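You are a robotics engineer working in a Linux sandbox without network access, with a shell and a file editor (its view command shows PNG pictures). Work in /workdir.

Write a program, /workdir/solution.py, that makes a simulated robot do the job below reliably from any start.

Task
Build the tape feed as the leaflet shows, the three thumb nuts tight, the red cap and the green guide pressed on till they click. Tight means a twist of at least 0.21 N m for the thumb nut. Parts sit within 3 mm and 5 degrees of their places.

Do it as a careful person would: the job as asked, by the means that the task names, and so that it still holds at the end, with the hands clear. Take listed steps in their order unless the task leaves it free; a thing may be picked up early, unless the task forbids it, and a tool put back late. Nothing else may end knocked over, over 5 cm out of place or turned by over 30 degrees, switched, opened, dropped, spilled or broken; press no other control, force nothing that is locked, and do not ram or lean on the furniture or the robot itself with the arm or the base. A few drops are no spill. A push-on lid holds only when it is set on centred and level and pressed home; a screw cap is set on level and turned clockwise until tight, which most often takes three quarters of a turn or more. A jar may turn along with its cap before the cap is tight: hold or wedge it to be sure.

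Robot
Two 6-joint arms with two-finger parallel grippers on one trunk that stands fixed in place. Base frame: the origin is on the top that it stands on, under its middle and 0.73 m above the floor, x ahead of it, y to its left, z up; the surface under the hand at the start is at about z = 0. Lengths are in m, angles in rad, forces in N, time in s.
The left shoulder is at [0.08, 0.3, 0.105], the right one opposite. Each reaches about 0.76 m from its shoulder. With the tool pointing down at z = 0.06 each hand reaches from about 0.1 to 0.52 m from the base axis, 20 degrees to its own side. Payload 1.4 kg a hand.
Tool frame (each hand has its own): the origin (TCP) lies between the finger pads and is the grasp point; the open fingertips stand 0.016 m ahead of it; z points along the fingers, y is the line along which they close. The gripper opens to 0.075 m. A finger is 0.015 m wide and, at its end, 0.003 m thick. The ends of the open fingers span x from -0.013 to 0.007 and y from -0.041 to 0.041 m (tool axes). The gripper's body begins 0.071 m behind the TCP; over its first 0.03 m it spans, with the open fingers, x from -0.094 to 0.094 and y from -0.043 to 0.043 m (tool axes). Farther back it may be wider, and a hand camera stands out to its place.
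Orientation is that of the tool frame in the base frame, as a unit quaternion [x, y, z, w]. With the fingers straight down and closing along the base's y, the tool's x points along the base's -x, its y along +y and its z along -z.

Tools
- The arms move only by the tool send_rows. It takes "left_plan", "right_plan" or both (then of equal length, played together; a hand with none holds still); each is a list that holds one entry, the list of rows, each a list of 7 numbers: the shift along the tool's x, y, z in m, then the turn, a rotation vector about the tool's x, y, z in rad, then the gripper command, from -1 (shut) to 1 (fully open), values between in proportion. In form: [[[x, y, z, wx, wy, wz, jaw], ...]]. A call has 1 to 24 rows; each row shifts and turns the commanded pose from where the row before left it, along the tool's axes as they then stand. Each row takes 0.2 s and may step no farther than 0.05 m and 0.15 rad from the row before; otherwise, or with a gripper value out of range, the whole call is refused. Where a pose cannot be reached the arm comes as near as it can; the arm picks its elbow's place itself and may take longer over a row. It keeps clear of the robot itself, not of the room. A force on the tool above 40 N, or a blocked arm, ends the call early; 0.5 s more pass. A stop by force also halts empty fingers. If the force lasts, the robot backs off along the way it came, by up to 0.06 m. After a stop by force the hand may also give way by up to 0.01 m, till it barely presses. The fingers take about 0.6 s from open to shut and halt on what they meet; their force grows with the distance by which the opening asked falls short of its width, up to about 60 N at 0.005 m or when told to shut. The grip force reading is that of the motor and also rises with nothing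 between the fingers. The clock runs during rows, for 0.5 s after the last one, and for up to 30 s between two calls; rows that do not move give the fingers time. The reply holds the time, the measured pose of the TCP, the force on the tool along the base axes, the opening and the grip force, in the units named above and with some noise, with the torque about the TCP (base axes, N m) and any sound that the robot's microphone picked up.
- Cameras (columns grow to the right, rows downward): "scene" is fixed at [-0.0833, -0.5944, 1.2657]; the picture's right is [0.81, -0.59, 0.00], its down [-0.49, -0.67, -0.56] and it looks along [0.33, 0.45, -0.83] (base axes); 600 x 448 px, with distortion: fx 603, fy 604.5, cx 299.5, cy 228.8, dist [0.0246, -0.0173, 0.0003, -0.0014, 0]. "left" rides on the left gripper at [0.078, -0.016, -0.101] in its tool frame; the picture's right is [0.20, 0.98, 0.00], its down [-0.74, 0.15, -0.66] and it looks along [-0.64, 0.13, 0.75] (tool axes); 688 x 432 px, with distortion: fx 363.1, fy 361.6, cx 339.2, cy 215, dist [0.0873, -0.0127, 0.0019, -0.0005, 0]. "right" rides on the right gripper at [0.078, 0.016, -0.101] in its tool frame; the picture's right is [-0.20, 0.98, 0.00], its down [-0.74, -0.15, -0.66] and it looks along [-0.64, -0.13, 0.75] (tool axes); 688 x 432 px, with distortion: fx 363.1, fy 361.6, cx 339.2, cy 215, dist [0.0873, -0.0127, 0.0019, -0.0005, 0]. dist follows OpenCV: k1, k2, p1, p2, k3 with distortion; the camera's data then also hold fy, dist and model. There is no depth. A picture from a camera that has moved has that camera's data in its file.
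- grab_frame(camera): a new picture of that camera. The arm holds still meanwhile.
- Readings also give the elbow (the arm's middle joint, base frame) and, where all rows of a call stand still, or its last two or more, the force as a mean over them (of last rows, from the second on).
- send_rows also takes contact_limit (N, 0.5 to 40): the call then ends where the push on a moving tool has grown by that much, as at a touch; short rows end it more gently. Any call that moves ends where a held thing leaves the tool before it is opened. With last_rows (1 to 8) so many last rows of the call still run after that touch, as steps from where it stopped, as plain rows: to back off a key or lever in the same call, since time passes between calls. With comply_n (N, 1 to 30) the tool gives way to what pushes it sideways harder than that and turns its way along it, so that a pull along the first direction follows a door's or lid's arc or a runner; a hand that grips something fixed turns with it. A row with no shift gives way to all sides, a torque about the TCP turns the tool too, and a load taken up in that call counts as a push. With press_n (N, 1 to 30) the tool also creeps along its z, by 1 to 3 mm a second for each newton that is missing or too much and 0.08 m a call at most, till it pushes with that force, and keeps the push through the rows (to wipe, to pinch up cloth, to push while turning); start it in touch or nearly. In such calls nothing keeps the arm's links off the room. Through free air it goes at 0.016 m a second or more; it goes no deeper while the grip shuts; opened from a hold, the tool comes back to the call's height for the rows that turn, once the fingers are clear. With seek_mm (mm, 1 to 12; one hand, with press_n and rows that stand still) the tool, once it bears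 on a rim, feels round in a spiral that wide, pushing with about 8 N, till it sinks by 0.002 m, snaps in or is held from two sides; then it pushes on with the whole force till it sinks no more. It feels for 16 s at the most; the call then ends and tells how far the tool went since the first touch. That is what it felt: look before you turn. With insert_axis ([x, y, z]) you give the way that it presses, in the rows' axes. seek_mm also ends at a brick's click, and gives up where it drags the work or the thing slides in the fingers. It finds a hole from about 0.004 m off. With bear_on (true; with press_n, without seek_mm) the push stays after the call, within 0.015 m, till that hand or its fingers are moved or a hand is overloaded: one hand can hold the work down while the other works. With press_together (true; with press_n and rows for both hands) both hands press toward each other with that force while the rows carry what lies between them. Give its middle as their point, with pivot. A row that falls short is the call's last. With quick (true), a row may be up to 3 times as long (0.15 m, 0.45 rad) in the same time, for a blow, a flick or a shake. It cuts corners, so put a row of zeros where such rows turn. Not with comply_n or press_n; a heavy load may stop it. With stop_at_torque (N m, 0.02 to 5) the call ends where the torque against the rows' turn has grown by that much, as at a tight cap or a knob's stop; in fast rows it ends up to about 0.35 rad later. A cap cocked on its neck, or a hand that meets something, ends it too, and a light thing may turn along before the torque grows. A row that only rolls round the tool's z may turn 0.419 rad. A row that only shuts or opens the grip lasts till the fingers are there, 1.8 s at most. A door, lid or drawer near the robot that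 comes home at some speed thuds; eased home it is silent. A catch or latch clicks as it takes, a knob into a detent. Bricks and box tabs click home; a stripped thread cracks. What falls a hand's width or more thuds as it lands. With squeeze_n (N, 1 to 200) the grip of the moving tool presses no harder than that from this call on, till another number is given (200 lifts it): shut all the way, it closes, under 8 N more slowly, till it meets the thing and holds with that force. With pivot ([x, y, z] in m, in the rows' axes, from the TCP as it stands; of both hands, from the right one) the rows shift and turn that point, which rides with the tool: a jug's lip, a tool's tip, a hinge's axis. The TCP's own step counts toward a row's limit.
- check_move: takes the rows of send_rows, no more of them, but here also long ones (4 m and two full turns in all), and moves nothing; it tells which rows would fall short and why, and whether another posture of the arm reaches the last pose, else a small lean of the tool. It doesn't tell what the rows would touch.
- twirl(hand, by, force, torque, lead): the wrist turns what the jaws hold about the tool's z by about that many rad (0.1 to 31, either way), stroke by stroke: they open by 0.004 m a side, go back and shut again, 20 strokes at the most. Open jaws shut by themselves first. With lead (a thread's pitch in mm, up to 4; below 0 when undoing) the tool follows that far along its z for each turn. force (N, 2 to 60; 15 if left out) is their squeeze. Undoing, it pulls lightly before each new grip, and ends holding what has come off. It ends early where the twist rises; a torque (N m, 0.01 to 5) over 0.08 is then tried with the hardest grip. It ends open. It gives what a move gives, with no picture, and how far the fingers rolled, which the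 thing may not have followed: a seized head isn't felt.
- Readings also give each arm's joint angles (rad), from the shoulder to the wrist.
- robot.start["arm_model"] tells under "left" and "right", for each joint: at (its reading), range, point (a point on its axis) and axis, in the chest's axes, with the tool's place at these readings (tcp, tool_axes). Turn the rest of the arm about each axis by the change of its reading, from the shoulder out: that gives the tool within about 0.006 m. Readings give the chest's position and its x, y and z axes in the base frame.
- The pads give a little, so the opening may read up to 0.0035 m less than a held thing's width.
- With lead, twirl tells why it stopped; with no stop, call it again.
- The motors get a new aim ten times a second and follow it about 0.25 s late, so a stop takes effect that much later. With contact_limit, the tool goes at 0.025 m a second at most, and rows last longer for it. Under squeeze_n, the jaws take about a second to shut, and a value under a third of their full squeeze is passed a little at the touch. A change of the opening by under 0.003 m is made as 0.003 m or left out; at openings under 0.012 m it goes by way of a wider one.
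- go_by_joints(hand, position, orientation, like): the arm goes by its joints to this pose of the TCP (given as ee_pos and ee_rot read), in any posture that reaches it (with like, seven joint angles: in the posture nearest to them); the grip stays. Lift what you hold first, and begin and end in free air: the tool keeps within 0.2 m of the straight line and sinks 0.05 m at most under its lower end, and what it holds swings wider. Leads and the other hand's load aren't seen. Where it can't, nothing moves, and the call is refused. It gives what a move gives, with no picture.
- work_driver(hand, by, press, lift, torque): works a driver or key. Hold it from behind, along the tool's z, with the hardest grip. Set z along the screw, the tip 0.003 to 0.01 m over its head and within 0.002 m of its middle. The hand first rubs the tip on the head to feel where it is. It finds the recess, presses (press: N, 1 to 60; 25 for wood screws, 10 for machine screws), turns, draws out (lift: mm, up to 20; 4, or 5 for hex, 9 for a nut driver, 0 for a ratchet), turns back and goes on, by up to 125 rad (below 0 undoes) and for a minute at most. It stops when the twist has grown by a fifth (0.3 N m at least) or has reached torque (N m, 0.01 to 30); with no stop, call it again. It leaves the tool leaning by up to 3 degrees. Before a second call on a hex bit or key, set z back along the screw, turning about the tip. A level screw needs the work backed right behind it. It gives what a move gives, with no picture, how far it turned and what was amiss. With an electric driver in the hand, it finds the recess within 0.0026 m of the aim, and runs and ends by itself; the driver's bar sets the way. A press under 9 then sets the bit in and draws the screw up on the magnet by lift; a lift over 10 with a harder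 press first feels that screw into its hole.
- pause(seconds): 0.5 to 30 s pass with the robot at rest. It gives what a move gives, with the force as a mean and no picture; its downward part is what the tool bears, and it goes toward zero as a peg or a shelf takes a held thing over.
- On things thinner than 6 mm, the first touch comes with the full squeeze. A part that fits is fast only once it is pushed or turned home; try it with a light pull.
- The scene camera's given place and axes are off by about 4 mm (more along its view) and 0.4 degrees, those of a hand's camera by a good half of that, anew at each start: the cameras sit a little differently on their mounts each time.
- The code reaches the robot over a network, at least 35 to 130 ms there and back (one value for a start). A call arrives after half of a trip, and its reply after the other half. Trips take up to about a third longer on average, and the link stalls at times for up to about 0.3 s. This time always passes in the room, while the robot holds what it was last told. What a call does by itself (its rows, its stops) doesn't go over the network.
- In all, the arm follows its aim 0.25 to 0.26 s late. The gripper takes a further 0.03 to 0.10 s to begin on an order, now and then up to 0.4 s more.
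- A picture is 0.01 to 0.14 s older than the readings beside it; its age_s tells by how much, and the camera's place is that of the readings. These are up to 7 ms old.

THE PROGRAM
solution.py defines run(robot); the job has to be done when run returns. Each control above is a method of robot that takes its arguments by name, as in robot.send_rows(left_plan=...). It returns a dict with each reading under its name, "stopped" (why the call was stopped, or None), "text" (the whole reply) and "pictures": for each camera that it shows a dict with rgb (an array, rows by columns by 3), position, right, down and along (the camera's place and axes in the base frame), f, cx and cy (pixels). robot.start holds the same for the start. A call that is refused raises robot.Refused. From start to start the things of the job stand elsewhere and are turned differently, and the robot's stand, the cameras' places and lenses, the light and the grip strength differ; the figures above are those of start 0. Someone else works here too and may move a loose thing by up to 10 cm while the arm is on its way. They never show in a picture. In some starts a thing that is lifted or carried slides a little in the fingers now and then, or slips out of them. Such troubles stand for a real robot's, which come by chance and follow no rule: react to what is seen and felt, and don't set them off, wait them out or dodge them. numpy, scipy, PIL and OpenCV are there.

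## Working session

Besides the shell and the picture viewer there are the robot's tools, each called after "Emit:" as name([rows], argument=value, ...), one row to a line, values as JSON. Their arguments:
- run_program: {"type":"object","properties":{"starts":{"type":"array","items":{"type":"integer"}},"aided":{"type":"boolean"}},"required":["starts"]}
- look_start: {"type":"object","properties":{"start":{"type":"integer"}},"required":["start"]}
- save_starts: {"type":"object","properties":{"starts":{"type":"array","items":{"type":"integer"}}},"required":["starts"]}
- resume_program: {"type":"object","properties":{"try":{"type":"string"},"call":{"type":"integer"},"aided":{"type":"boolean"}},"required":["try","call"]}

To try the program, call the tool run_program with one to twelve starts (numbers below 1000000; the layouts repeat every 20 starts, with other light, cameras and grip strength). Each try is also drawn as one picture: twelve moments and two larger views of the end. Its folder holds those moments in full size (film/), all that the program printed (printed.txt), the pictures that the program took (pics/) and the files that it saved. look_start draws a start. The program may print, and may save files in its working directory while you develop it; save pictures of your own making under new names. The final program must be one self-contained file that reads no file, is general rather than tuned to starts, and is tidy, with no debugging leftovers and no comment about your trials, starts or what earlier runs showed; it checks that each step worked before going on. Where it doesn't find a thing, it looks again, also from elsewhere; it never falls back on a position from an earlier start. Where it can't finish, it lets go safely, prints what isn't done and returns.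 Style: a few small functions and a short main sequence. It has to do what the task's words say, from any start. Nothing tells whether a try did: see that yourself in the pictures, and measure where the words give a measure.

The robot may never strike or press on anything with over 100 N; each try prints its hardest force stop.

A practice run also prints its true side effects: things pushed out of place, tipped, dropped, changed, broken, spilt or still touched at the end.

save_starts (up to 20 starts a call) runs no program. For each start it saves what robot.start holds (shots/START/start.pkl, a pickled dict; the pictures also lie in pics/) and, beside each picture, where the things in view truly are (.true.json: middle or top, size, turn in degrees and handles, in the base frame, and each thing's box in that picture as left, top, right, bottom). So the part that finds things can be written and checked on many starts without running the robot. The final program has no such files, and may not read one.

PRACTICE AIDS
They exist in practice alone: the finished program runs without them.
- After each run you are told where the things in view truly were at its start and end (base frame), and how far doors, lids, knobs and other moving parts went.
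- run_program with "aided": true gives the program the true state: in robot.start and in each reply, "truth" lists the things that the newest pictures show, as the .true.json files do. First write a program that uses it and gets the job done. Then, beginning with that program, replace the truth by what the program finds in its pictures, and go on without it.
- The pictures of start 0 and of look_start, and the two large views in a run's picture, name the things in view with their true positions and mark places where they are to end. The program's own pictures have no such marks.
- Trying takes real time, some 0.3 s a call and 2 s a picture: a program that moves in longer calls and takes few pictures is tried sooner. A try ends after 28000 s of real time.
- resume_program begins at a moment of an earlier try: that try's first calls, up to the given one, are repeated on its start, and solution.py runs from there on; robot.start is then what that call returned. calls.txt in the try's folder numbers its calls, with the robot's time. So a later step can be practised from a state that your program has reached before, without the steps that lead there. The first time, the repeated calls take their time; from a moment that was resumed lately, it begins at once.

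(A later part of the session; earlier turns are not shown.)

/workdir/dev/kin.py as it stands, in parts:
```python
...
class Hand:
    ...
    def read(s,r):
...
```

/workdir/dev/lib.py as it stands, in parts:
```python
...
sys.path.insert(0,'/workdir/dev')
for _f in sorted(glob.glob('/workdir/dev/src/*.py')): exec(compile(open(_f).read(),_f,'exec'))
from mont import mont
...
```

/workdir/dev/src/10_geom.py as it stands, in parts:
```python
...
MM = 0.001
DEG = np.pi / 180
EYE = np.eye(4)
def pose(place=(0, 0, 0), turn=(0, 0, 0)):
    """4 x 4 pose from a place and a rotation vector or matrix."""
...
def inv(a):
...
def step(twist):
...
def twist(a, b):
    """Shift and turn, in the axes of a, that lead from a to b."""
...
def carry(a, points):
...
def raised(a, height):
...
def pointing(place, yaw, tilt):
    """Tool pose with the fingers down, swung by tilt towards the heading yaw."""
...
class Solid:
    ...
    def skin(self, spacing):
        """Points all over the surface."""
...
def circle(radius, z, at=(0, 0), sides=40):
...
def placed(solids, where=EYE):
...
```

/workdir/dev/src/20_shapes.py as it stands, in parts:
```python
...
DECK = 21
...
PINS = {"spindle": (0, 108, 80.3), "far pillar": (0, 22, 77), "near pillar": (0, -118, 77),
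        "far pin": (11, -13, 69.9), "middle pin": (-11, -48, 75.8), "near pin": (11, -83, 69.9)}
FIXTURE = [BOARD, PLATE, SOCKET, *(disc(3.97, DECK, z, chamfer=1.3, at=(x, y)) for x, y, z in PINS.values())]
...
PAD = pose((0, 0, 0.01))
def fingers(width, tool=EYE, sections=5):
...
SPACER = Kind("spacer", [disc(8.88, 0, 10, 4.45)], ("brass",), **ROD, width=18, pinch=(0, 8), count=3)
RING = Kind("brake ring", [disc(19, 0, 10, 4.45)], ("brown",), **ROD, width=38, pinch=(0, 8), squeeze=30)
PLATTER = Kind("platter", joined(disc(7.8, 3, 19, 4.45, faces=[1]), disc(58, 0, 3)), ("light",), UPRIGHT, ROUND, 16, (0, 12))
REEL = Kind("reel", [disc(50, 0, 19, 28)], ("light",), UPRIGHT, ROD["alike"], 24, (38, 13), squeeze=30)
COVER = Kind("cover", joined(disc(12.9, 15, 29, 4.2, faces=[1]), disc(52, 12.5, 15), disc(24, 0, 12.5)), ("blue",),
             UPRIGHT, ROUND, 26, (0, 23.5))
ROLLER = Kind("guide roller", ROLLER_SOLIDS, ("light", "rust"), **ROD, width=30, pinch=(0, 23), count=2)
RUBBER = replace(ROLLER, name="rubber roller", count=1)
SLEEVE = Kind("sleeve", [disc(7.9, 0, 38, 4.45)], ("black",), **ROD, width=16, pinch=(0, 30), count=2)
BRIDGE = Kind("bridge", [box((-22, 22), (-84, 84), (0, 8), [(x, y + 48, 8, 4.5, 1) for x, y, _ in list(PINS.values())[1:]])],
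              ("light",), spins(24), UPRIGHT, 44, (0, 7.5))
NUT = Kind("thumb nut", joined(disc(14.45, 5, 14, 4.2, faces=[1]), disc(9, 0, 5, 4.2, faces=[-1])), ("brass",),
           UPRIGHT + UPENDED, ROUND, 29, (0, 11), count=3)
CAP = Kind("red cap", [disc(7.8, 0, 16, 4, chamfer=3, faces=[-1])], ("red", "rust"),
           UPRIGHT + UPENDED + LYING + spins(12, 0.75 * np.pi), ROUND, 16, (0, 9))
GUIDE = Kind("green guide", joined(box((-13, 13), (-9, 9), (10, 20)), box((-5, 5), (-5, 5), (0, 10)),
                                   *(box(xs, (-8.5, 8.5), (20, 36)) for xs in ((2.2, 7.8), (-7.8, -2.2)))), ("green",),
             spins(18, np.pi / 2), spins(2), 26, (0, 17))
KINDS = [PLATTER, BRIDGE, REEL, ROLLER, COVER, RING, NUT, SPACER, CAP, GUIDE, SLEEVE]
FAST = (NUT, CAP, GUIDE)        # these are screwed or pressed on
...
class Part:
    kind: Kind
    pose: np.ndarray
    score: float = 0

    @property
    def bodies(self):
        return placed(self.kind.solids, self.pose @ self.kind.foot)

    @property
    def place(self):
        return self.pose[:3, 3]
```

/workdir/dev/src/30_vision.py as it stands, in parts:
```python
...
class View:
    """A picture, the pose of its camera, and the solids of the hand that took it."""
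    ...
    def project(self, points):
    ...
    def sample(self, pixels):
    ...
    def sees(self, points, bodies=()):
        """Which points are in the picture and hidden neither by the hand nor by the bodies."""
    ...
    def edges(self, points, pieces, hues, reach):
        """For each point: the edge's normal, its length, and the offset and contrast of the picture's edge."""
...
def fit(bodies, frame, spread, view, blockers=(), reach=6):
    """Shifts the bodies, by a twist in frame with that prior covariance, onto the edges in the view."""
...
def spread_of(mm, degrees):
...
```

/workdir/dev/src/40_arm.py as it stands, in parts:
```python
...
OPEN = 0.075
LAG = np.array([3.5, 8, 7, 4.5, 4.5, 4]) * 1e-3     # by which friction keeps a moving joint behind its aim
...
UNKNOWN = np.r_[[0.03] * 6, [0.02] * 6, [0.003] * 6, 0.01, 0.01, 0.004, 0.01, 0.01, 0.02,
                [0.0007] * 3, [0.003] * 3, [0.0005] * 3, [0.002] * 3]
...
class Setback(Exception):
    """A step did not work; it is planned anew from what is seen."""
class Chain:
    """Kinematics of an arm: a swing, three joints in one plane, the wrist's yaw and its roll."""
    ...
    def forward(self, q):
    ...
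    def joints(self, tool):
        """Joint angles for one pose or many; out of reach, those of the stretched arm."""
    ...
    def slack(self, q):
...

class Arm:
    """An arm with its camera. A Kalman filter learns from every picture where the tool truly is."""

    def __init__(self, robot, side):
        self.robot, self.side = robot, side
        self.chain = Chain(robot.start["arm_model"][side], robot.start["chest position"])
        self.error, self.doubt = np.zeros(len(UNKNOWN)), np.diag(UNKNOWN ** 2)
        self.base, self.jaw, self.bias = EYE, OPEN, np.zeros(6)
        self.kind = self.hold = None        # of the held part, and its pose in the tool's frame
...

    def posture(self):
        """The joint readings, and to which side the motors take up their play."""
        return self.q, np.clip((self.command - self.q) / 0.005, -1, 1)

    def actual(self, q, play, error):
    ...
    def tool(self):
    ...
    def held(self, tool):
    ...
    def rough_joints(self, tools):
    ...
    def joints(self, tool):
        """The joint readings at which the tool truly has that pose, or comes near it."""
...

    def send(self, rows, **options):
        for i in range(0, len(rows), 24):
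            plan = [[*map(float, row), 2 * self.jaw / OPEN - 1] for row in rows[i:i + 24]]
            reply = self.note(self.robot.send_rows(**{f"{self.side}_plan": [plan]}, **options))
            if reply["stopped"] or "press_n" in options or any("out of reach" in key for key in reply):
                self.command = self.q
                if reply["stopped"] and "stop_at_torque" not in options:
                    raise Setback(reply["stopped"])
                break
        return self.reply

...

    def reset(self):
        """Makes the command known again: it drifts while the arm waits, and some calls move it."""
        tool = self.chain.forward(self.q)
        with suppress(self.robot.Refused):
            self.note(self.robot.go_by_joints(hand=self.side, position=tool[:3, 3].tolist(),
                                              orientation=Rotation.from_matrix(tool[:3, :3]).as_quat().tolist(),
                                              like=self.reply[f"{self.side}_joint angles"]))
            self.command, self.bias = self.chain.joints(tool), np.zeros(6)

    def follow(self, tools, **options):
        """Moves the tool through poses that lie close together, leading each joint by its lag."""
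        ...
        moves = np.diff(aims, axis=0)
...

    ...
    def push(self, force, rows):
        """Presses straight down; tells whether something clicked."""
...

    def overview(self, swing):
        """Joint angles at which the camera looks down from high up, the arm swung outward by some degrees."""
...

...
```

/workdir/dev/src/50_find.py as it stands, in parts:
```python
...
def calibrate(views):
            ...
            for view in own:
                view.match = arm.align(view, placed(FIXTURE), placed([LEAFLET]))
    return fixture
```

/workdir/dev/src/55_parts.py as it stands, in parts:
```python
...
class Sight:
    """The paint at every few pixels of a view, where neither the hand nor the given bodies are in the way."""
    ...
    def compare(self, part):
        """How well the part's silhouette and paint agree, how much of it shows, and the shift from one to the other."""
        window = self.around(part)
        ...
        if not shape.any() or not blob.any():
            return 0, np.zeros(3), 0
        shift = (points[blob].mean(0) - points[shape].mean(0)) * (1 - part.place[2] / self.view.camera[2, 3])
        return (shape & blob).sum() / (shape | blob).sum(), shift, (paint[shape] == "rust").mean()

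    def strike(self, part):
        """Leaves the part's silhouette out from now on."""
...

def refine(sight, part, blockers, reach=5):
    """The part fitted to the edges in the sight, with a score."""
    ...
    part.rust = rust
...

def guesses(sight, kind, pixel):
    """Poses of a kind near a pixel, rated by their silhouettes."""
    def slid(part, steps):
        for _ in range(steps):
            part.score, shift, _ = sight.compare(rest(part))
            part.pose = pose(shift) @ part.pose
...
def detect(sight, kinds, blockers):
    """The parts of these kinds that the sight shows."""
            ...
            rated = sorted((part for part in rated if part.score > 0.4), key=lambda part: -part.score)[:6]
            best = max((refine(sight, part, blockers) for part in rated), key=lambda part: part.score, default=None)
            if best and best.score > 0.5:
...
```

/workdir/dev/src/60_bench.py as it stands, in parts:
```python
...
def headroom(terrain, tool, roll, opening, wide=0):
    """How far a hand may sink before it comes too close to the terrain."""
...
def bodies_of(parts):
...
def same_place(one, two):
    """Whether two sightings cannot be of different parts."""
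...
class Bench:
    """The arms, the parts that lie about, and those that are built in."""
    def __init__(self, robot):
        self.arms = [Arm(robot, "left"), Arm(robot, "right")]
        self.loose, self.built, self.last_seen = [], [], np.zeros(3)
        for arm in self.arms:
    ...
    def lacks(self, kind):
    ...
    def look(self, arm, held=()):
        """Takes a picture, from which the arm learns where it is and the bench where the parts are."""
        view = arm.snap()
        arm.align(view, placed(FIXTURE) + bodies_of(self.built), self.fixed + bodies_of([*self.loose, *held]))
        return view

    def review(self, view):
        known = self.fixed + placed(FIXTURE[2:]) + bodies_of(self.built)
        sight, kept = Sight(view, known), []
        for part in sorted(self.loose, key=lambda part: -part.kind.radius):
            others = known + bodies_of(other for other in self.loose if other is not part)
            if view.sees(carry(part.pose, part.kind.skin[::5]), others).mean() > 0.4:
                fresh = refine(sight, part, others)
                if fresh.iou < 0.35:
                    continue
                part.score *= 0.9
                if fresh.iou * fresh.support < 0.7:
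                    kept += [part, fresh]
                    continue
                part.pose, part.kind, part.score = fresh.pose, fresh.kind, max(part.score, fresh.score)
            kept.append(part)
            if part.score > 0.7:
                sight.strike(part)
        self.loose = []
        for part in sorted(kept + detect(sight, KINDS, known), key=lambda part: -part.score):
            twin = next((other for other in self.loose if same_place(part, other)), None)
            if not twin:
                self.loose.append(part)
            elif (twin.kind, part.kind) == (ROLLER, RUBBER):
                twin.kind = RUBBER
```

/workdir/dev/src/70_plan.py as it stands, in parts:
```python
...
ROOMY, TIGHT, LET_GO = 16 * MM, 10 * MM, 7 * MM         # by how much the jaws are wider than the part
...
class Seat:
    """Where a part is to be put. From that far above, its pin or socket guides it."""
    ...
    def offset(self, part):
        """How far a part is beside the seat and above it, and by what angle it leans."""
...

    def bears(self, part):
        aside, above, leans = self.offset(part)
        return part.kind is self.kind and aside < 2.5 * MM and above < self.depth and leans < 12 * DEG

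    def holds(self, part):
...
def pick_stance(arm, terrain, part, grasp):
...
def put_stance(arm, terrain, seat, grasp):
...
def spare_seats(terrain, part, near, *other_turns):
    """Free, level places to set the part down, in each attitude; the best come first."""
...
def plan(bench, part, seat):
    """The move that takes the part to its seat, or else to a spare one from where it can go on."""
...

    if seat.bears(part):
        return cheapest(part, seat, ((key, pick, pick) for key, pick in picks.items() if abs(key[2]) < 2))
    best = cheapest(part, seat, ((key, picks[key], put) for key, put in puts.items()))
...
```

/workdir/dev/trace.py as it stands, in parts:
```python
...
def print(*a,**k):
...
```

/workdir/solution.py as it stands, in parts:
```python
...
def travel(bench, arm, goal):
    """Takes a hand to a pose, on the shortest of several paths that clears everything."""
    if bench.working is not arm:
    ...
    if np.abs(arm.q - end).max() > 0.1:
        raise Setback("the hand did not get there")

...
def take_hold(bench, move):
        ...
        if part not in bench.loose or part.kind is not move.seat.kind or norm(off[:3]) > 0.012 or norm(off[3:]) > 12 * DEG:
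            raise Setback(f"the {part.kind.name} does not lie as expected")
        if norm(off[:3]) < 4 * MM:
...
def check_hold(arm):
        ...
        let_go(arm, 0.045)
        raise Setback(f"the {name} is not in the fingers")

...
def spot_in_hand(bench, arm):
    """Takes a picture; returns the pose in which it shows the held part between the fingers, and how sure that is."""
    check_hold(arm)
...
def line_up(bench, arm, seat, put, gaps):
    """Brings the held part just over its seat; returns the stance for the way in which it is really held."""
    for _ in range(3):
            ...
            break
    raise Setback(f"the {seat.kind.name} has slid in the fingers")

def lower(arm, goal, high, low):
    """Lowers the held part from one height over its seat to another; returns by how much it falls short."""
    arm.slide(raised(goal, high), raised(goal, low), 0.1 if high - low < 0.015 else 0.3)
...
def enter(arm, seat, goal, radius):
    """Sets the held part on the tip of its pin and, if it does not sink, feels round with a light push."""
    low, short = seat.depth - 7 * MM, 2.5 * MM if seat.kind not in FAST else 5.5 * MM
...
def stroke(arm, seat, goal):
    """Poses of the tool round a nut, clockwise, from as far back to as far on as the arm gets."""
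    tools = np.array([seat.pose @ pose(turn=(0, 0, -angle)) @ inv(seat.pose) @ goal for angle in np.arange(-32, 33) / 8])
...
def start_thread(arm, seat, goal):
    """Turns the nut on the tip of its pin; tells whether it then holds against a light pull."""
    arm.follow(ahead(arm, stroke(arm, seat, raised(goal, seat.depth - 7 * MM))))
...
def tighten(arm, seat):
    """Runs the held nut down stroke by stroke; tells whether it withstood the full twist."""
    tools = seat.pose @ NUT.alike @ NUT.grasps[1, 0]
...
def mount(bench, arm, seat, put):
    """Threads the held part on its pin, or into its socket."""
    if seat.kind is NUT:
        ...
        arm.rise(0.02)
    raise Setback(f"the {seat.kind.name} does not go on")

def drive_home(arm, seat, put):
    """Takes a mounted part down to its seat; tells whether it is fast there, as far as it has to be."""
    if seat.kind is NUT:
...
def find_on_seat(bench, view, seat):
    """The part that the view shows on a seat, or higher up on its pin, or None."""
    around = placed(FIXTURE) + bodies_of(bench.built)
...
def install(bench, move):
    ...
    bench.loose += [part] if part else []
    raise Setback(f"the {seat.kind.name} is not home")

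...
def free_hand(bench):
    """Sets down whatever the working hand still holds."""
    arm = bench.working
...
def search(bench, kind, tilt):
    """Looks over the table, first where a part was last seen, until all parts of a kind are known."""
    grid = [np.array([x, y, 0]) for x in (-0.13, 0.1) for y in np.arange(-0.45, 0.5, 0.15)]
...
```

```bash
cd /workdir/dev; cp -r src /workdir/tmp/src_017; python3 - <<'E'
def sub(p,a,b,n=1):
    p='/workdir/dev/src/'+p; s=open(p).read(); assert s.count(a)>=1,(p,a); assert n==0 or s.count(a)==n,(p,a,s.count(a)); open(p,'w').write(s.replace(a,b))
def between(p,a,b,new):
    p='/workdir/dev/src/'+p; s=open(p).read(); i=s.index(a); j=s.index(b,i) if b else len(s); open(p,'w').write(s[:i]+new+s[j:])

# ---- arm
between('40_arm.py','class Arm:','    def posture(self):','''def find_mount(view, told, width):
    """The camera's pose on the hand, from where its view shows the fingers."""
    def fitted(shift):
        view.camera = told @ pose(np.array(shift) * MM)
        match = fit(fingers(width, sections=3), view.camera, spread_of(5, 0.3), view, reach=12)
        return match.support, view.camera @ inv(step(match.shift))

    return max(map(fitted, itertools.product((-4, 0, 4), (-4, 0, 4), (-6, 0, 6))), key=lambda pair: pair[0])[1]


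class Arm:
    """An arm with its camera. A Kalman filter learns from every picture where the tool truly is."""

    def __init__(self, robot, side):
        self.robot, self.side = robot, side
        self.chain = Chain(robot.start["arm_model"][side], robot.start["chest position"])
        self.error, self.doubt = np.zeros(len(UNKNOWN)), np.diag(UNKNOWN ** 2)
        self.base, self.jaw, self.bias, self.rows, self.heard = EYE, OPEN, np.zeros(6), [], ""
        self.kind = self.hold = None        # of the held part, and its pose in the tool's frame
        self.note(robot.start)
        self.command = self.seen_at = self.q
        view = View(robot.start["pictures"][side])
        self.told_mount = inv(self.chain.forward(self.q)) @ view.read
        self.mount = view.camera = find_mount(view, self.told_mount, self.width)
        grey = np.array([carry(where, solid.middle) for solid, where in fingers(self.width, sections=3)[2::3]])
        grey = view.project(grey)[:, None] + np.mgrid[-15:16:3, -15:16:3].reshape(2, -1).T
        self.gain = 45 / np.median(view.sample(grey), axis=(0, 1))

    def note(self, reply):
        turn = Rotation.from_quat(reply[f"{self.side}_ee_rot"]).as_matrix()
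        self.q = self.chain.joints(pose(reply[f"{self.side}_ee_pos"], turn))
        self.width, self.twist = reply[f"{self.side}_width"], reply[f"{self.side}_torque"][2]
        self.reply, self.heard = reply, reply.get("heard") or self.heard
        return reply

    @property
    def clicked(self):
        return "snap" in self.heard or "click" in self.heard

''')
between('40_arm.py','    def send(self, rows','    def reset(self):','''    def lead(self, aims, pace=1.0):
        """Lines up the rows that take the command through the joint aims."""
        for aim in aims:
            for n in itertools.count(1):
                way = [self.chain.forward(q) for q in np.linspace(self.command, aim, n + 1)]
                steps = np.array([twist(a, b) for a, b in zip(way, way[1:])])
                if (norm(steps.reshape(-1, 2, 3), axis=2) < np.array([0.04, 0.14]) * pace).all():
                    break
            self.rows += [[*row, 2 * self.jaw / OPEN - 1] for row in steps.round(9).tolist()]
            self.command = aim

    def send(self, **options):
        rows, self.rows = self.rows, []
        for i in range(0, len(rows), 24):
            reply = self.note(self.robot.send_rows(**{f"{self.side}_plan": [rows[i:i + 24]]}, **options))
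            if reply["stopped"] or any("out of reach" in key for key in reply):
                self.reset()
                if reply["stopped"] and "torque" not in reply["stopped"]:
                    raise Setback(reply["stopped"])
                break
        return reply

    def play(self, aims, pace=1.0, **options):
        self.lead([*aims, aims[-1], aims[-1]], pace)
        return self.send(**options)

''')
between('40_arm.py','    def follow(self','    def overview(self','''    def follow(self, tools, pace=1.0, **options):
        """Moves the tool through poses that lie close together, leading each joint by its lag."""
        aims = np.array([self.joints(tool) for tool in tools]) + self.bias
        moves = np.diff(aims, axis=0)
        ahead = np.clip(5 * moves / (np.abs(moves).max(1, keepdims=True) + 1e-9), -1, 1)
        led = aims[1:] + ahead * (LAG - self.error[12:18])
        self.lead([*led, led[-1], led[-1], aims[-1]], pace)
        return self.send(**options)

    def slide(self, start, goal, pace=0.5):
        way = twist(start, goal)
        n = int(max(norm(way[:3]) / 0.012, norm(way[3:]) / 0.1)) + 1
        self.follow([start @ step(way * i / n) for i in range(n + 1)], pace)

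    def rise(self, height):
        self.slide(self.tool, raised(self.tool, height))

    def settle(self, goal, within, tries):
        """Shakes the joints free of their friction until the tool rests at the goal."""
        aim = self.joints(goal)
        for _ in range(tries):
            if norm((goal - self.tool)[:3, 3] * (1, 1, 0.35)) < within:
                break
            self.play([aim + self.bias + 2 * LAG * s for s in (1, -0.85, 0.7, -0.55, 0.4, -0.2, 0)])
            self.bias = self.bias + 0.5 * np.clip(aim - self.q, -1.5 * LAG, 1.5 * LAG)

    def set_jaw(self, width):
        """Lines up the rows in which the fingers open or shut."""
        self.jaw = min(width, OPEN)
        self.lead([self.command] * 2)

    def release(self, width):
        """Lines up the rows in which the hand stops pushing and then opens."""
        self.kind = None
        self.lead([self.q] * 2)
        self.set_jaw(width)

    def press(self, force):
        self.lead([self.command] * 10)
        self.send(press_n=force, insert_axis=(-self.tool[2, :3]).tolist())
        self.reset()

''')

# ---- parts
sub('20_shapes.py','''    score: float = 0

''','''    score: float = 0
    mounted: bool = False       # on its pin or in its socket, but not yet home

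''')
sub('55_parts.py','return 0, np.zeros(3), 0','return 0, np.zeros(3)')
sub('55_parts.py',''', shift, (paint[shape] == "rust").mean()''',', shift')
sub('55_parts.py','''"""How well the part's silhouette and paint agree, how much of it shows, and the shift from one to the other."""''','''"""How well the part's silhouette and paint agree, and the shift from one to the other."""''')
sub('55_parts.py','part.score, shift, _ =','part.score, shift =')
between('55_parts.py','def refine(','def guesses(','''def roller_kind(view, part, blockers):
    """Tells the rubber roller from the others by the colour of its waist, where that shows."""
    waist = carry(part.pose, np.vstack([circle(12.5, z) for z in (-6, 0, 6)]) * MM)
    waist = waist[view.sees(waist, part.bodies + blockers)]
    if len(waist) < 22:
        return part.kind
    red, green, _ = np.median(view.sample(view.project(waist)[None])[0], axis=0)
    return RUBBER if red > 1.28 * green else ROLLER


def refine(sight, part, blockers):
    """The part fitted to the edges in the sight, how well its paint agrees, and how well its edges."""
    level = min(norm(part.pose[2, :3] - turn[2, :3]) for turn in part.kind.rests) < 0.03
    spread = spread_of((3, 3, 0.7), (0.5, 0.5, 10)) if level else spread_of((3, 3, 2), 8)
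    frame = pose(part.place)
    match = fit(part.bodies, frame, spread, sight.view, blockers, 5)
    part = Part(part.kind, frame @ step(match.shift) @ inv(frame) @ part.pose)
    shown = sight.view.sees(carry(part.pose, part.kind.skin[::5]), blockers).mean()
    overlap = sight.compare(part)[0]
    part.score = overlap * (0.3 + 0.7 * match.support) * (0.35 + 0.65 * shown) + 0.04 * level
    if part.kind in (ROLLER, RUBBER) and part.score > 0.5:
        part.kind = roller_kind(sight.view, part, blockers)
    return part, overlap, match.support


''')
sub('55_parts.py','refine(sight, part, blockers) for part in rated','refine(sight, part, blockers)[0] for part in rated')
sub('50_find.py','view.match = arm.align','arm.align')

# ---- bench
between('60_bench.py','    def review(self',None,'''    def review(self, view):
        """Brings the list of loose parts up to date with a view."""
        kept = [part for part in self.loose if part.mounted]
        known = self.fixed + placed(FIXTURE[2:]) + bodies_of(self.built + kept)
        sight = Sight(view, known)
        for part in sorted((part for part in self.loose if not part.mounted), key=lambda part: -part.kind.radius):
            others = known + bodies_of(other for other in self.loose if other is not part)
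            if view.sees(carry(part.pose, part.kind.skin[::5]), others).mean() > 0.4:
                fresh, overlap, support = refine(sight, part, others)
                if overlap < 0.35:
                    continue
                part.score *= 0.9
                if overlap * support < 0.7:
                    kept += [part, fresh]
                    continue
                part.pose, part.kind, part.score = fresh.pose, fresh.kind, max(part.score, fresh.score)
            kept.append(part)
            if part.score > 0.7:
                sight.strike(part)
        wanted = [kind for kind in KINDS if sum(part.kind is kind for part in self.built) < kind.count]
        self.loose = []
        for part in sorted(kept + detect(sight, wanted, known), key=lambda part: -part.score - part.mounted):
            twin = next((other for other in self.loose if same_place(part, other)), None)
            if twin and (twin.kind, part.kind) == (ROLLER, RUBBER):
                twin.kind = roller_kind(view, replace(twin, kind=RUBBER), known)
            elif not twin and (part.kind in wanted or part.kind is RUBBER):
                self.loose.append(part)
''')
sub('60_bench.py','self.loose, self.built, self.last_seen = [], [], np.zeros(3)','self.loose, self.built, self.last_seen, self.vain_searches = [], [], np.zeros(3), []')
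sub('70_plan.py','    if seat.bears(part):\n','    if part.mounted:\n')
E
cat t14.py
```

```text
from lib import *
K={k.name:k for k in KINDS+[RUBBER]}
def mk(n):
    F,F0,V,T=survey_data(n); b=Bench.__new__(Bench); b.arms=list(dict.fromkeys(v.arm for v in V)); b.built=[]
    b.loose=[Part(K[k],P,s) for k,P,s in pickle.load(open(f'../tmp/loose{n}.pkl','rb'))]
    if n==34: [p for p in b.loose if p.kind is ROLLER][1].kind=RUBBER
    b.fixed=placed([LEAFLET])+placed(FEET,inv(F)); b.ground=Terrain(placed(FIXTURE+STAND)+b.fixed)
    for a in b.arms: a.q=a.overview(60)
    return b
def desc(m):
    def st(P,s):
        T=P@s.grasp; h=np.arctan2(-T[1,0],-T[0,0]); return 'yaw%4.0f lean%3.0f lift%4.1f op%3.0f sl%.2f'%(h/DEG,np.arccos(-T[2,2])/DEG,s.lift*1000,s.opening*1000,m.arm.chain.slack(m.arm.rough_joints(T)))
    return '%-13s %5.1f %s %s | %s %s'%(m.part.kind.name,m.cost,m.arm.side[0],st(m.part.pose,m.pick),st(m.seat.pose,m.put),'' if m.seat.depth else 'SPARE %s %.0f'%((m.seat.pose[:2,3]*1000).round(),lean(m.seat.pose)/DEG))
if __name__=='__main__':
  verbose=len(sys.argv)==2
  for n in map(int,sys.argv[1:]):
    b=mk(n); t0=time.time(); cnt=0
    for st in LEAFLET_STEPS:
        for seat in st:
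            for k in range(4):
                ps=[p for p in b.loose if p.kind is seat.kind]
                if not ps: print(n,'no',seat.kind.name); break
                t1=time.time(); ms=[plan(b,p,seat) for p in ps]; m=min([m for m in ms if m],key=lambda m:m.cost,default=None)
                if not m: print(n,'NO PLAN',seat.kind.name,[((p.place*1000).round(),round(lean(p.pose)/DEG)) for p in ps]); b.loose.remove(ps[0]); b.built.append(Part(seat.kind,seat.pose)); break
                cnt+=1
                if verbose or m.cost>3.5: print(n,desc(m),'%.1fs'%(time.time()-t1),flush=True)
                m.part.pose=m.seat.pose; m.arm.q=m.arm.rough_joints(m.seat.pose@m.put.grasp)
                if m.seat is seat: b.loose.remove(m.part); b.built.append(m.part); break
    print(n,'moves',cnt,'%.0fs'%(time.time()-t0))
```

```bash
cd /workdir/dev; python3 - <<'E'
p='/workdir/dev/src/60_bench.py'; s=open(p).read()
s=s.replace("if twin and (twin.kind, part.kind) == (ROLLER, RUBBER):","if twin and {twin.kind, part.kind} == {ROLLER, RUBBER}:"); open(p,'w').write(s)
E
cat > src/80_skills.py <<'E'


# ---------------------------------------------------------------- handling


def travel(bench, arm, goal, jaw=None):
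    """Takes a hand to a pose, on the shortest of several paths that clears everything."""
    if bench.working is not arm:
        park(bench, bench.working)
        bench.working = arm
    arm.reset()
    terrain, start, end = bench.terrain(), arm.tool, arm.joints(goal)
    jaw = arm.jaw if jaw is None else jaw

    def risk(aims):
        total = 0
        for a, b in zip([arm.q, *aims], aims):
            count = int(np.abs(b - a).max() / 0.06) + 1
            for q in np.linspace(b, a, count, endpoint=False):
                tool = arm.actual(q, 0, arm.error)
                room = min([headroom(terrain, tool, q[5], max(jaw, arm.width), 6)]
                           + [terrain.headroom(carry(part.pose, part.kind.skin[::3]), 8) for part in arm.held(tool)])
                total += (1 + 2000 * max(0.012 - room, 0)) * np.abs(b - a).max() / count
        return total

    paths = []
    for level in (0.1, 0.13, 0.17):
        up, over = (arm.joints(raised(tool, max(level - tool[2, 3], 0))) for tool in (start, goal))
        drawn_in = [np.r_[q[0], arm.overview(0)[1:4], q[4:]] for q in (up, over)]
        paths += [[up, up, over, over, end], [up, *drawn_in, over, over, end]]
    path = min(paths, key=risk)
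    arm.lead(path[:2])
    arm.jaw = jaw
    arm.play(path[2:])
    if np.abs(arm.q - end).max() > 0.1:
        raise Setback("the hand did not get there")


def park(bench, arm):
    travel(bench, arm, arm.actual(arm.overview(70), 0, arm.error), 0)


def peer(bench, place, tilt):
    """A picture of a place, taken from near by and from a side where nothing is in the way."""
    terrain, ways = bench.terrain(), []
    for arm, yaw, more in itertools.product(bench.arms, range(0, 360, 20), (0, 15, 30)):
        tool = pointing(place, yaw * DEG, (tilt + more) * DEG) @ pose((0, 0, -0.09))
        lift = max(0, 0.01 - headroom(terrain, tool, arm.joints(tool)[5], 0, 6))
        q = arm.rough_joints(raised(tool, lift))
        if lift < 0.05 and arm.chain.slack(q) > 0.06:
            ray = np.linspace(place, (raised(tool, lift) @ arm.mount)[:3, 3], 40)[4:]
            cost = 200 * max(0, 0.012 - terrain.headroom(ray, 4)) + 10 * lift + more / 15 + 0.3 * np.abs(q - arm.q).max()
            ways.append((cost + (arm is not bench.working), arm, raised(tool, lift)))
    _, arm, tool = min(ways, key=lambda way: way[0], default=(0, bench.working, None))
    if ways:
        travel(bench, arm, tool, 0)
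    return bench.look(arm)


def close_in(bench, arm, part, pick):
    """Brings the open hand over a part; returns the part and the stance as they are from close by."""
    for _ in range(3):
        planned = part.pose @ pick.grasp
        back = raised(planned @ pose((0, 0, -0.03)), 0.02)
        lift = 5 * MM - headroom(bench.terrain(), back, arm.joints(back)[5], pick.opening, 4)
        travel(bench, arm, raised(back, max(lift, 0)), pick.opening)
        view = bench.look(arm)
        if part.mounted:
            break
        bench.review(view)
        seen = [other for other in bench.loose if other.kind is part.kind and norm(other.place - part.place) < 0.015]
        if not seen or not (pick := pick_stance(arm, bench.terrain(), part := seen[0], pick.grasp)):
            raise Setback(f"the {part.kind.name} does not lie as expected")
        off = twist(planned, part.pose @ pick.grasp)
        if norm(off[:3]) < 4 * MM and norm(off[3:]) < 10 * DEG:
            break
    return part, pick


def take_hold(bench, move):
    arm, bench.last_seen = move.arm, move.part.place
    part, pick = close_in(bench, arm, replace(move.part), move.pick)
    goal = raised(part.pose @ pick.grasp, pick.lift)
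    arm.jaw = pick.opening
    arm.settle(raised(goal, 0.035), 1.5 * MM, 2)
    arm.slide(raised(goal, 0.035), goal, 0.4)
    bench.loose = [other for other in bench.loose if not same_place(other, part)]
    arm.heard = ""
    arm.set_jaw(0)
    arm.send(squeeze_n=part.kind.squeeze)
    pad = part.pose @ pick.grasp @ PAD
    slip = twist(pad, arm.tool @ PAD) * (1, 0, 1, 0, 1, 0)
    arm.kind, arm.hold = part.kind, PAD @ inv(pad @ step(slip)) @ part.pose
    check_hold(arm)


def check_hold(arm):
    if abs(arm.width - arm.kind.width * MM + MM) > 3.5 * MM:
        name = arm.kind.name
        let_go(arm, 0.045)
        raise Setback(f"the {name} is not in the fingers")


def let_go(arm, rise):
    arm.release(max(arm.width, arm.kind.width * MM) + LET_GO)
    arm.send()
    arm.rise(rise)


def spot_in_hand(bench, arm):
    """Takes a picture; returns the pose in which it shows the held part between the fingers, and how sure that is."""
    check_hold(arm)
    view = bench.look(arm, arm.held(arm.tool))
    frame, around = view.tool @ PAD, bodies_of(bench.built)

    def fitted(x, z, pitch):
        part = Part(arm.kind, frame @ pose((x * MM, 0, z * MM), (0, pitch * DEG, 0)) @ inv(PAD) @ arm.hold)
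        match = fit(part.bodies, frame, spread_of((2, 0.4, 2), (1.5, 3, 1.5)), view, around, 8)
        hold = inv(view.tool) @ frame @ step(match.shift) @ inv(frame) @ part.pose
        change = twist(arm.hold, hold)
        return hold, match.support - 10 * norm(change[:3]) - 0.2 * norm(change[3:])

    best = fitted(0, 0, 0)
    if best[1] < 0.6:
        others = [fitted(*start) for start in itertools.product((-5, 0, 5), (0, 5), (-30, -15, 0, 15, 30))]
        best = max([best, *others], key=lambda pair: pair[1])
    return best


def line_up(bench, arm, seat, put, gap):
    """Brings the held part just over its seat; returns the stance for the way in which it is really held."""
    for _ in range(3):
        like = max(seat.kind.alike, key=lambda like: np.trace(like.T @ put.grasp @ arm.hold))
        travel(bench, arm, raised(seat.pose @ like @ inv(arm.hold), seat.depth + 0.02))
        hold, _ = spot_in_hand(bench, arm)
        change = twist(arm.hold, hold)
        if norm(change[:3]) < 6 * MM and norm(change[3:]) < 8 * DEG:
            arm.settle(raised(seat.pose @ like @ inv(hold), seat.depth + gap), gap / 5, 3)
            return replace(put, grasp=like @ inv(hold))
        arm.hold = hold
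        if not (put := put_stance(arm, bench.terrain(), seat, inv(hold))):
            break
    raise Setback(f"the {seat.kind.name} has slid in the fingers")


def lower(arm, goal, high, low):
    """Lowers the held part from one height over its seat to another; returns by how much it falls short."""
    arm.slide(raised(goal, high), raised(goal, low), 0.1 if high - low < 0.015 else 0.3)
    return (arm.tool - goal)[2, 3] - low


def enter(arm, seat, goal, radius):
    """Sets the held part on the tip of its pin and, if it does not sink, feels round with a light push."""
    low, short = seat.depth - 7 * MM, 2.5 * MM if seat.kind not in FAST else 4 * MM
    if lower(arm, goal, seat.depth + 4 * MM, low) > short:
        arm.follow([pose(radius * np.sin(a / 6) * np.array([np.cos(a), np.sin(a), 0])) @ raised(goal, low)
                    for a in np.linspace(0, 6 * np.pi, 22)])
    return (arm.tool - goal)[2, 3] - low < short + 0.5 * MM


def stroke(arm, seat, goal):
    """Poses of the tool round a nut, clockwise, from as far back to as far on as the arm gets."""
    tools = np.array([seat.pose @ pose(turn=(0, 0, -angle)) @ inv(seat.pose) @ goal for angle in np.arange(-32, 33) / 8])
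    barred = arm.chain.slack(arm.rough_joints(tools)) < 0.04
    barred[32] = False
    return tools[~barred & (barred.cumsum() == barred.cumsum()[32])]


def turn(arm, tools, pace=3, **options):
    """Goes along a stroke, from the pose that the tool is nearest to."""
    tools = tools[np.abs(arm.rough_joints(tools) - arm.q).max(1).argmin():]
    return arm.follow([arm.tool, *tools[::-pace][::-1]], pace, quick=pace > 1, **options)


def start_thread(arm, seat, goal):
    """Turns the nut on the tip of its pin; tells whether it then holds against a light pull."""
    turn(arm, stroke(arm, seat, raised(goal, seat.depth - 7 * MM)), 1)
    before = arm.tool
    arm.rise(7 * MM)
    return (arm.tool - before)[2, 3] < 3 * MM


def tighten(arm, seat):
    """Runs the held nut down stroke by stroke; tells whether it withstood the full twist."""
    tools = seat.pose @ NUT.alike @ NUT.grasps[1, 0]
    way = stroke(arm, seat, tools[np.abs(arm.rough_joints(tools) - arm.q).max(1).argmin()])
    snug = False
    for _ in range(int(600 / len(way))):
        arm.release(NUT.width * MM + ROOMY)
        turn(arm, way[::-1])
        arm.set_jaw(0)
        arm.kind = NUT
        if snug:
            arm.send(squeeze_n=60)
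            for angle in np.arange(1, min(2 * len(way), 20)) / 16:
                arm.play([arm.joints(seat.pose @ pose(turn=(0, 0, -angle)) @ inv(seat.pose) @ way[0]) + arm.bias])
                if arm.twist > 0.4:
                    return True
            snug = False
        else:
            snug = turn(arm, way, squeeze_n=25, stop_at_torque=0.25)["stopped"] or arm.twist > 0.15
        check_hold(arm)
    return False


def mount(bench, arm, seat, put):
    """Threads the held part on its pin, or into its socket."""
    if seat.kind is NUT:
        first = stroke(arm, seat, raised(seat.pose @ put.grasp, seat.depth))[:3][-1]
        put = replace(put, grasp=inv(seat.pose) @ raised(first, -seat.depth))
    for radius in (2, 2.5, 3.5, 4.5):
        put = line_up(bench, arm, seat, put, 4 * MM)
        goal = seat.pose @ put.grasp
        sank = enter(arm, seat, goal, radius * MM)
        if seat.kind is NUT:
            if start_thread(arm, seat, goal):
                return put
        elif sank or arm.clicked:
            hold, support = spot_in_hand(bench, arm)
            if support < 0.6 or seat.bears(Part(seat.kind, arm.tool @ hold)) or arm.clicked:
                return put
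        arm.rise(0.02)
    raise Setback(f"the {seat.kind.name} does not go on")


def find_on_seat(bench, view, seat):
    """The part that the view shows on a seat, or higher up on its pin, or None."""
    around = placed(FIXTURE) + bodies_of(bench.built)
    spread = spread_of((3, 3, 0.7) if seat.kind is REEL else (0.6, 0.6, 3), (2, 2, 1))
    best = Part(seat.kind, seat.pose, 0.45)
    for height in np.arange(0, seat.depth, 4 * MM):
        start = raised(seat.pose, height)
        match = fit(Part(seat.kind, start).bodies, start, spread, view, around)
        if match.length > 40 and match.support > best.score + 0.1 * (height > 0):
            best = Part(seat.kind, start @ step(match.shift), match.support, mounted=True)
    return best if best.mounted else None


def centre(bench, arm, seat):
    """Shifts the held part, which no pin guides, to the middle of its seat."""
    for _ in range(3):
        part = find_on_seat(bench, bench.look(arm, arm.held(arm.tool)), seat)
        if not part or seat.offset(part)[0] < 1.2 * MM:
            break
        arm.settle(pose(seat.pose[:3, 3] - part.place + (0, 0, MM)) @ arm.tool, 0.7 * MM, 3)


def drive_home(bench, arm, seat, put):
    """Takes a mounted part down to its seat; tells whether it is fast there, as far as it has to be."""
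    if seat.kind is NUT:
        return tighten(arm, seat)
    if seat.kind in FAST:
        if not arm.clicked:
            arm.press(28)
        return arm.clicked
    high = (arm.tool - seat.pose @ put.grasp)[2, 3]
    goal = raised(arm.tool, -high)
    if high > put.lift and lower(arm, goal, high, put.lift) > 4 * MM:
        arm.settle(raised(goal, put.lift), 1.4 * MM, 2)
        if (arm.tool - goal)[2, 3] - put.lift > max(seat.depth - 12 * MM, 8 * MM):
            raise Setback(f"the {seat.kind.name} has missed its pin")
    if seat.kind is REEL:
        centre(bench, arm, seat)
    return True


def install(bench, move):
    arm, seat, put = move.arm, move.seat, move.put
    if not (move.part.mounted and seat.bears(move.part)):
        arm.rise(0.03)
        put = mount(bench, arm, seat, put)
    fast = drive_home(bench, arm, seat, put)
    let_go(arm, 0.02)
    part = find_on_seat(bench, bench.look(arm, [Part(seat.kind, seat.pose)]), seat)
    arm.rise(max(0, seat.pose[2, 3] + seat.depth + 0.035 - arm.tool[2, 3]))
    for tilt in (10, 30):
        if not (part and seat.holds(part)):
            part = find_on_seat(bench, peer(bench, seat.pose[:3, 3], tilt), seat) or part
    if fast and (seat.holds(part) if part else seat.kind in FAST):
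        return bench.built.append(Part(seat.kind, part.pose if seat.kind is REEL else seat.pose))
    bench.loose += [part] if part else []
    bench.last_seen = seat.pose[:3, 3] * (1, 1, 0)
    raise Setback(f"the {seat.kind.name} is not home")


def set_aside(bench, arm, seat, put):
    put = line_up(bench, arm, seat, put, 12 * MM)
    lower(arm, seat.pose @ put.grasp, 12 * MM, put.lift)
    let_go(arm, 0.045)
    bench.loose.append(Part(seat.kind, seat.pose, 0.6))


def free_hand(bench):
    """Sets down whatever the working hand still holds."""
    arm = bench.working
    if not arm.kind:
        return
    bench.last_seen = arm.tool[:3, 3] * (1, 1, 0)
    check_hold(arm)
    terrain, part = bench.terrain(), arm.held(arm.tool)[0]
    arm.rise(max(0, 0.02 - terrain.headroom(carry(part.pose, part.kind.skin))))
    for spare in spare_seats(terrain, part, part.place, pose(turn=part.pose[:3, :3])):
        if put := put_stance(arm, terrain, spare, inv(arm.hold)):
            return set_aside(bench, arm, spare, put)
    arm.rise(min(0, 2 * MM - terrain.headroom(carry(arm.tool @ arm.hold, part.kind.skin))))
    let_go(arm, 0.045)


def search(bench, kind, tilt):
    """Looks over the table, first where a part was last seen, until all parts of a kind are known."""
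    if bench.vain_searches.count(kind) > 2:
        return
    grid = [np.array([x, y, 0]) for x in (-0.13, 0.1) for y in np.arange(-0.45, 0.5, 0.15)]
    places = [bench.last_seen, *sorted(grid, key=lambda place: norm(place - bench.last_seen))]
    for place in [part.place for part in bench.loose if {kind, part.kind} == {RUBBER, ROLLER}] + places:
        if bench.lacks(kind):
            bench.review(peer(bench, place, tilt))
    bench.vain_searches += [kind] * bench.lacks(kind)
E
cat > src/90_main.py <<'E'


# ---------------------------------------------------------------- the job


def on(pin, kind, foot):
    x, y, top = PINS[pin]
    return Seat(kind, pose(np.array([x, y, foot]) * MM) @ inv(kind.foot), (top - foot) * MM)


ROLLER_PINS, PILLARS = ("far pin", "middle pin", "near pin"), ("far pillar", "near pillar")
LEAFLET_STEPS = [
    [*(on(pin, SPACER, DECK) for pin in ROLLER_PINS), on("spindle", RING, DECK)],
    [on("spindle", PLATTER, DECK + 10)],
    [on("spindle", REEL, DECK + 13)],
    [on("spindle", COVER, DECK + 20)],
    [on("middle pin", RUBBER, DECK + 10)],
    [on("far pin", ROLLER, DECK + 10), on("near pin", ROLLER, DECK + 10)],
    [on(pin, SLEEVE, DECK) for pin in PILLARS],
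    [Seat(BRIDGE, pose((0, -0.048, (DECK + 42) * MM)), (PINS["far pillar"][2] - DECK - 38) * MM)],
    [on("spindle", NUT, DECK + 49), *(on(pin, NUT, DECK + 46) for pin in PILLARS)],
    [Seat(GUIDE, pose((0, -0.152, (DECK + 19.5) * MM)), 10 * MM), on("middle pin", CAP, DECK + 46)],
]


def next_move(bench, seat, tilt):
    """The easiest move towards a seat."""
    search(bench, seat.kind, tilt)
    parts = [part for part in bench.loose if part.kind is seat.kind]
    parts = [part for part in parts if part.mounted and seat.covers(part)] or [part for part in parts if not part.mounted]
    if moves := list(filter(None, (plan(bench, part, seat) for part in parts))):
        return min(moves, key=lambda move: move.cost)
    for part in parts:
        bench.review(peer(bench, part.place, tilt))
    raise Setback(f"there is no way to the {seat.kind.name}")


def empty_seats(bench, seats):
    return [seat for seat in seats if not any(map(seat.covers, bench.built))]


def fill(bench, seats):
    """Fills the seats of one step of the leaflet; tells whether that worked."""
    for tilt in [20, 0, 35] * (3 + 2 * len(seats)):
        if not (seats := empty_seats(bench, seats)):
            break
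        try:
            free_hand(bench)
            move = next_move(bench, seats[0], tilt)
            take_hold(bench, move)
            if move.seat is seats[0]:
                install(bench, move)
            else:
                move.arm.rise(0.03)
                set_aside(bench, move.arm, move.seat, move.put)
        except Setback as setback:
            print(f"Trying anew: {setback}.")
            seats.append(seats.pop(0))
    return not empty_seats(bench, seats)


def run(robot):
    bench = Bench(robot)
    done = all(fill(bench, seats) for seats in LEAFLET_STEPS)
    for tidy_up in (free_hand, free_hand, lambda bench: park(bench, bench.working)):
        with suppress(Setback):
            tidy_up(bench)
    left = [seat.kind.name for seats in LEAFLET_STEPS for seat in empty_seats(bench, seats)]
    print("The tape feed is built." if done else f"Not built in: {', '.join(left)}.")
E
python3 - <<'E'
p='/workdir/dev/src/70_plan.py'; s=open(p).read()
s=s.replace('''    def bears(self, part):
''','''    def covers(self, part):
        return part.kind is self.kind and self.offset(part)[0] < 0.015

    def bears(self, part):
''').replace("return part.kind is self.kind and aside < 2.5 * MM and above","return aside < 2.5 * MM and above").replace("    if part.mounted:\n","    if part.mounted and seat.bears(part):\n")
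open(p,'w').write(s)
E
```

```text
(no output)
```

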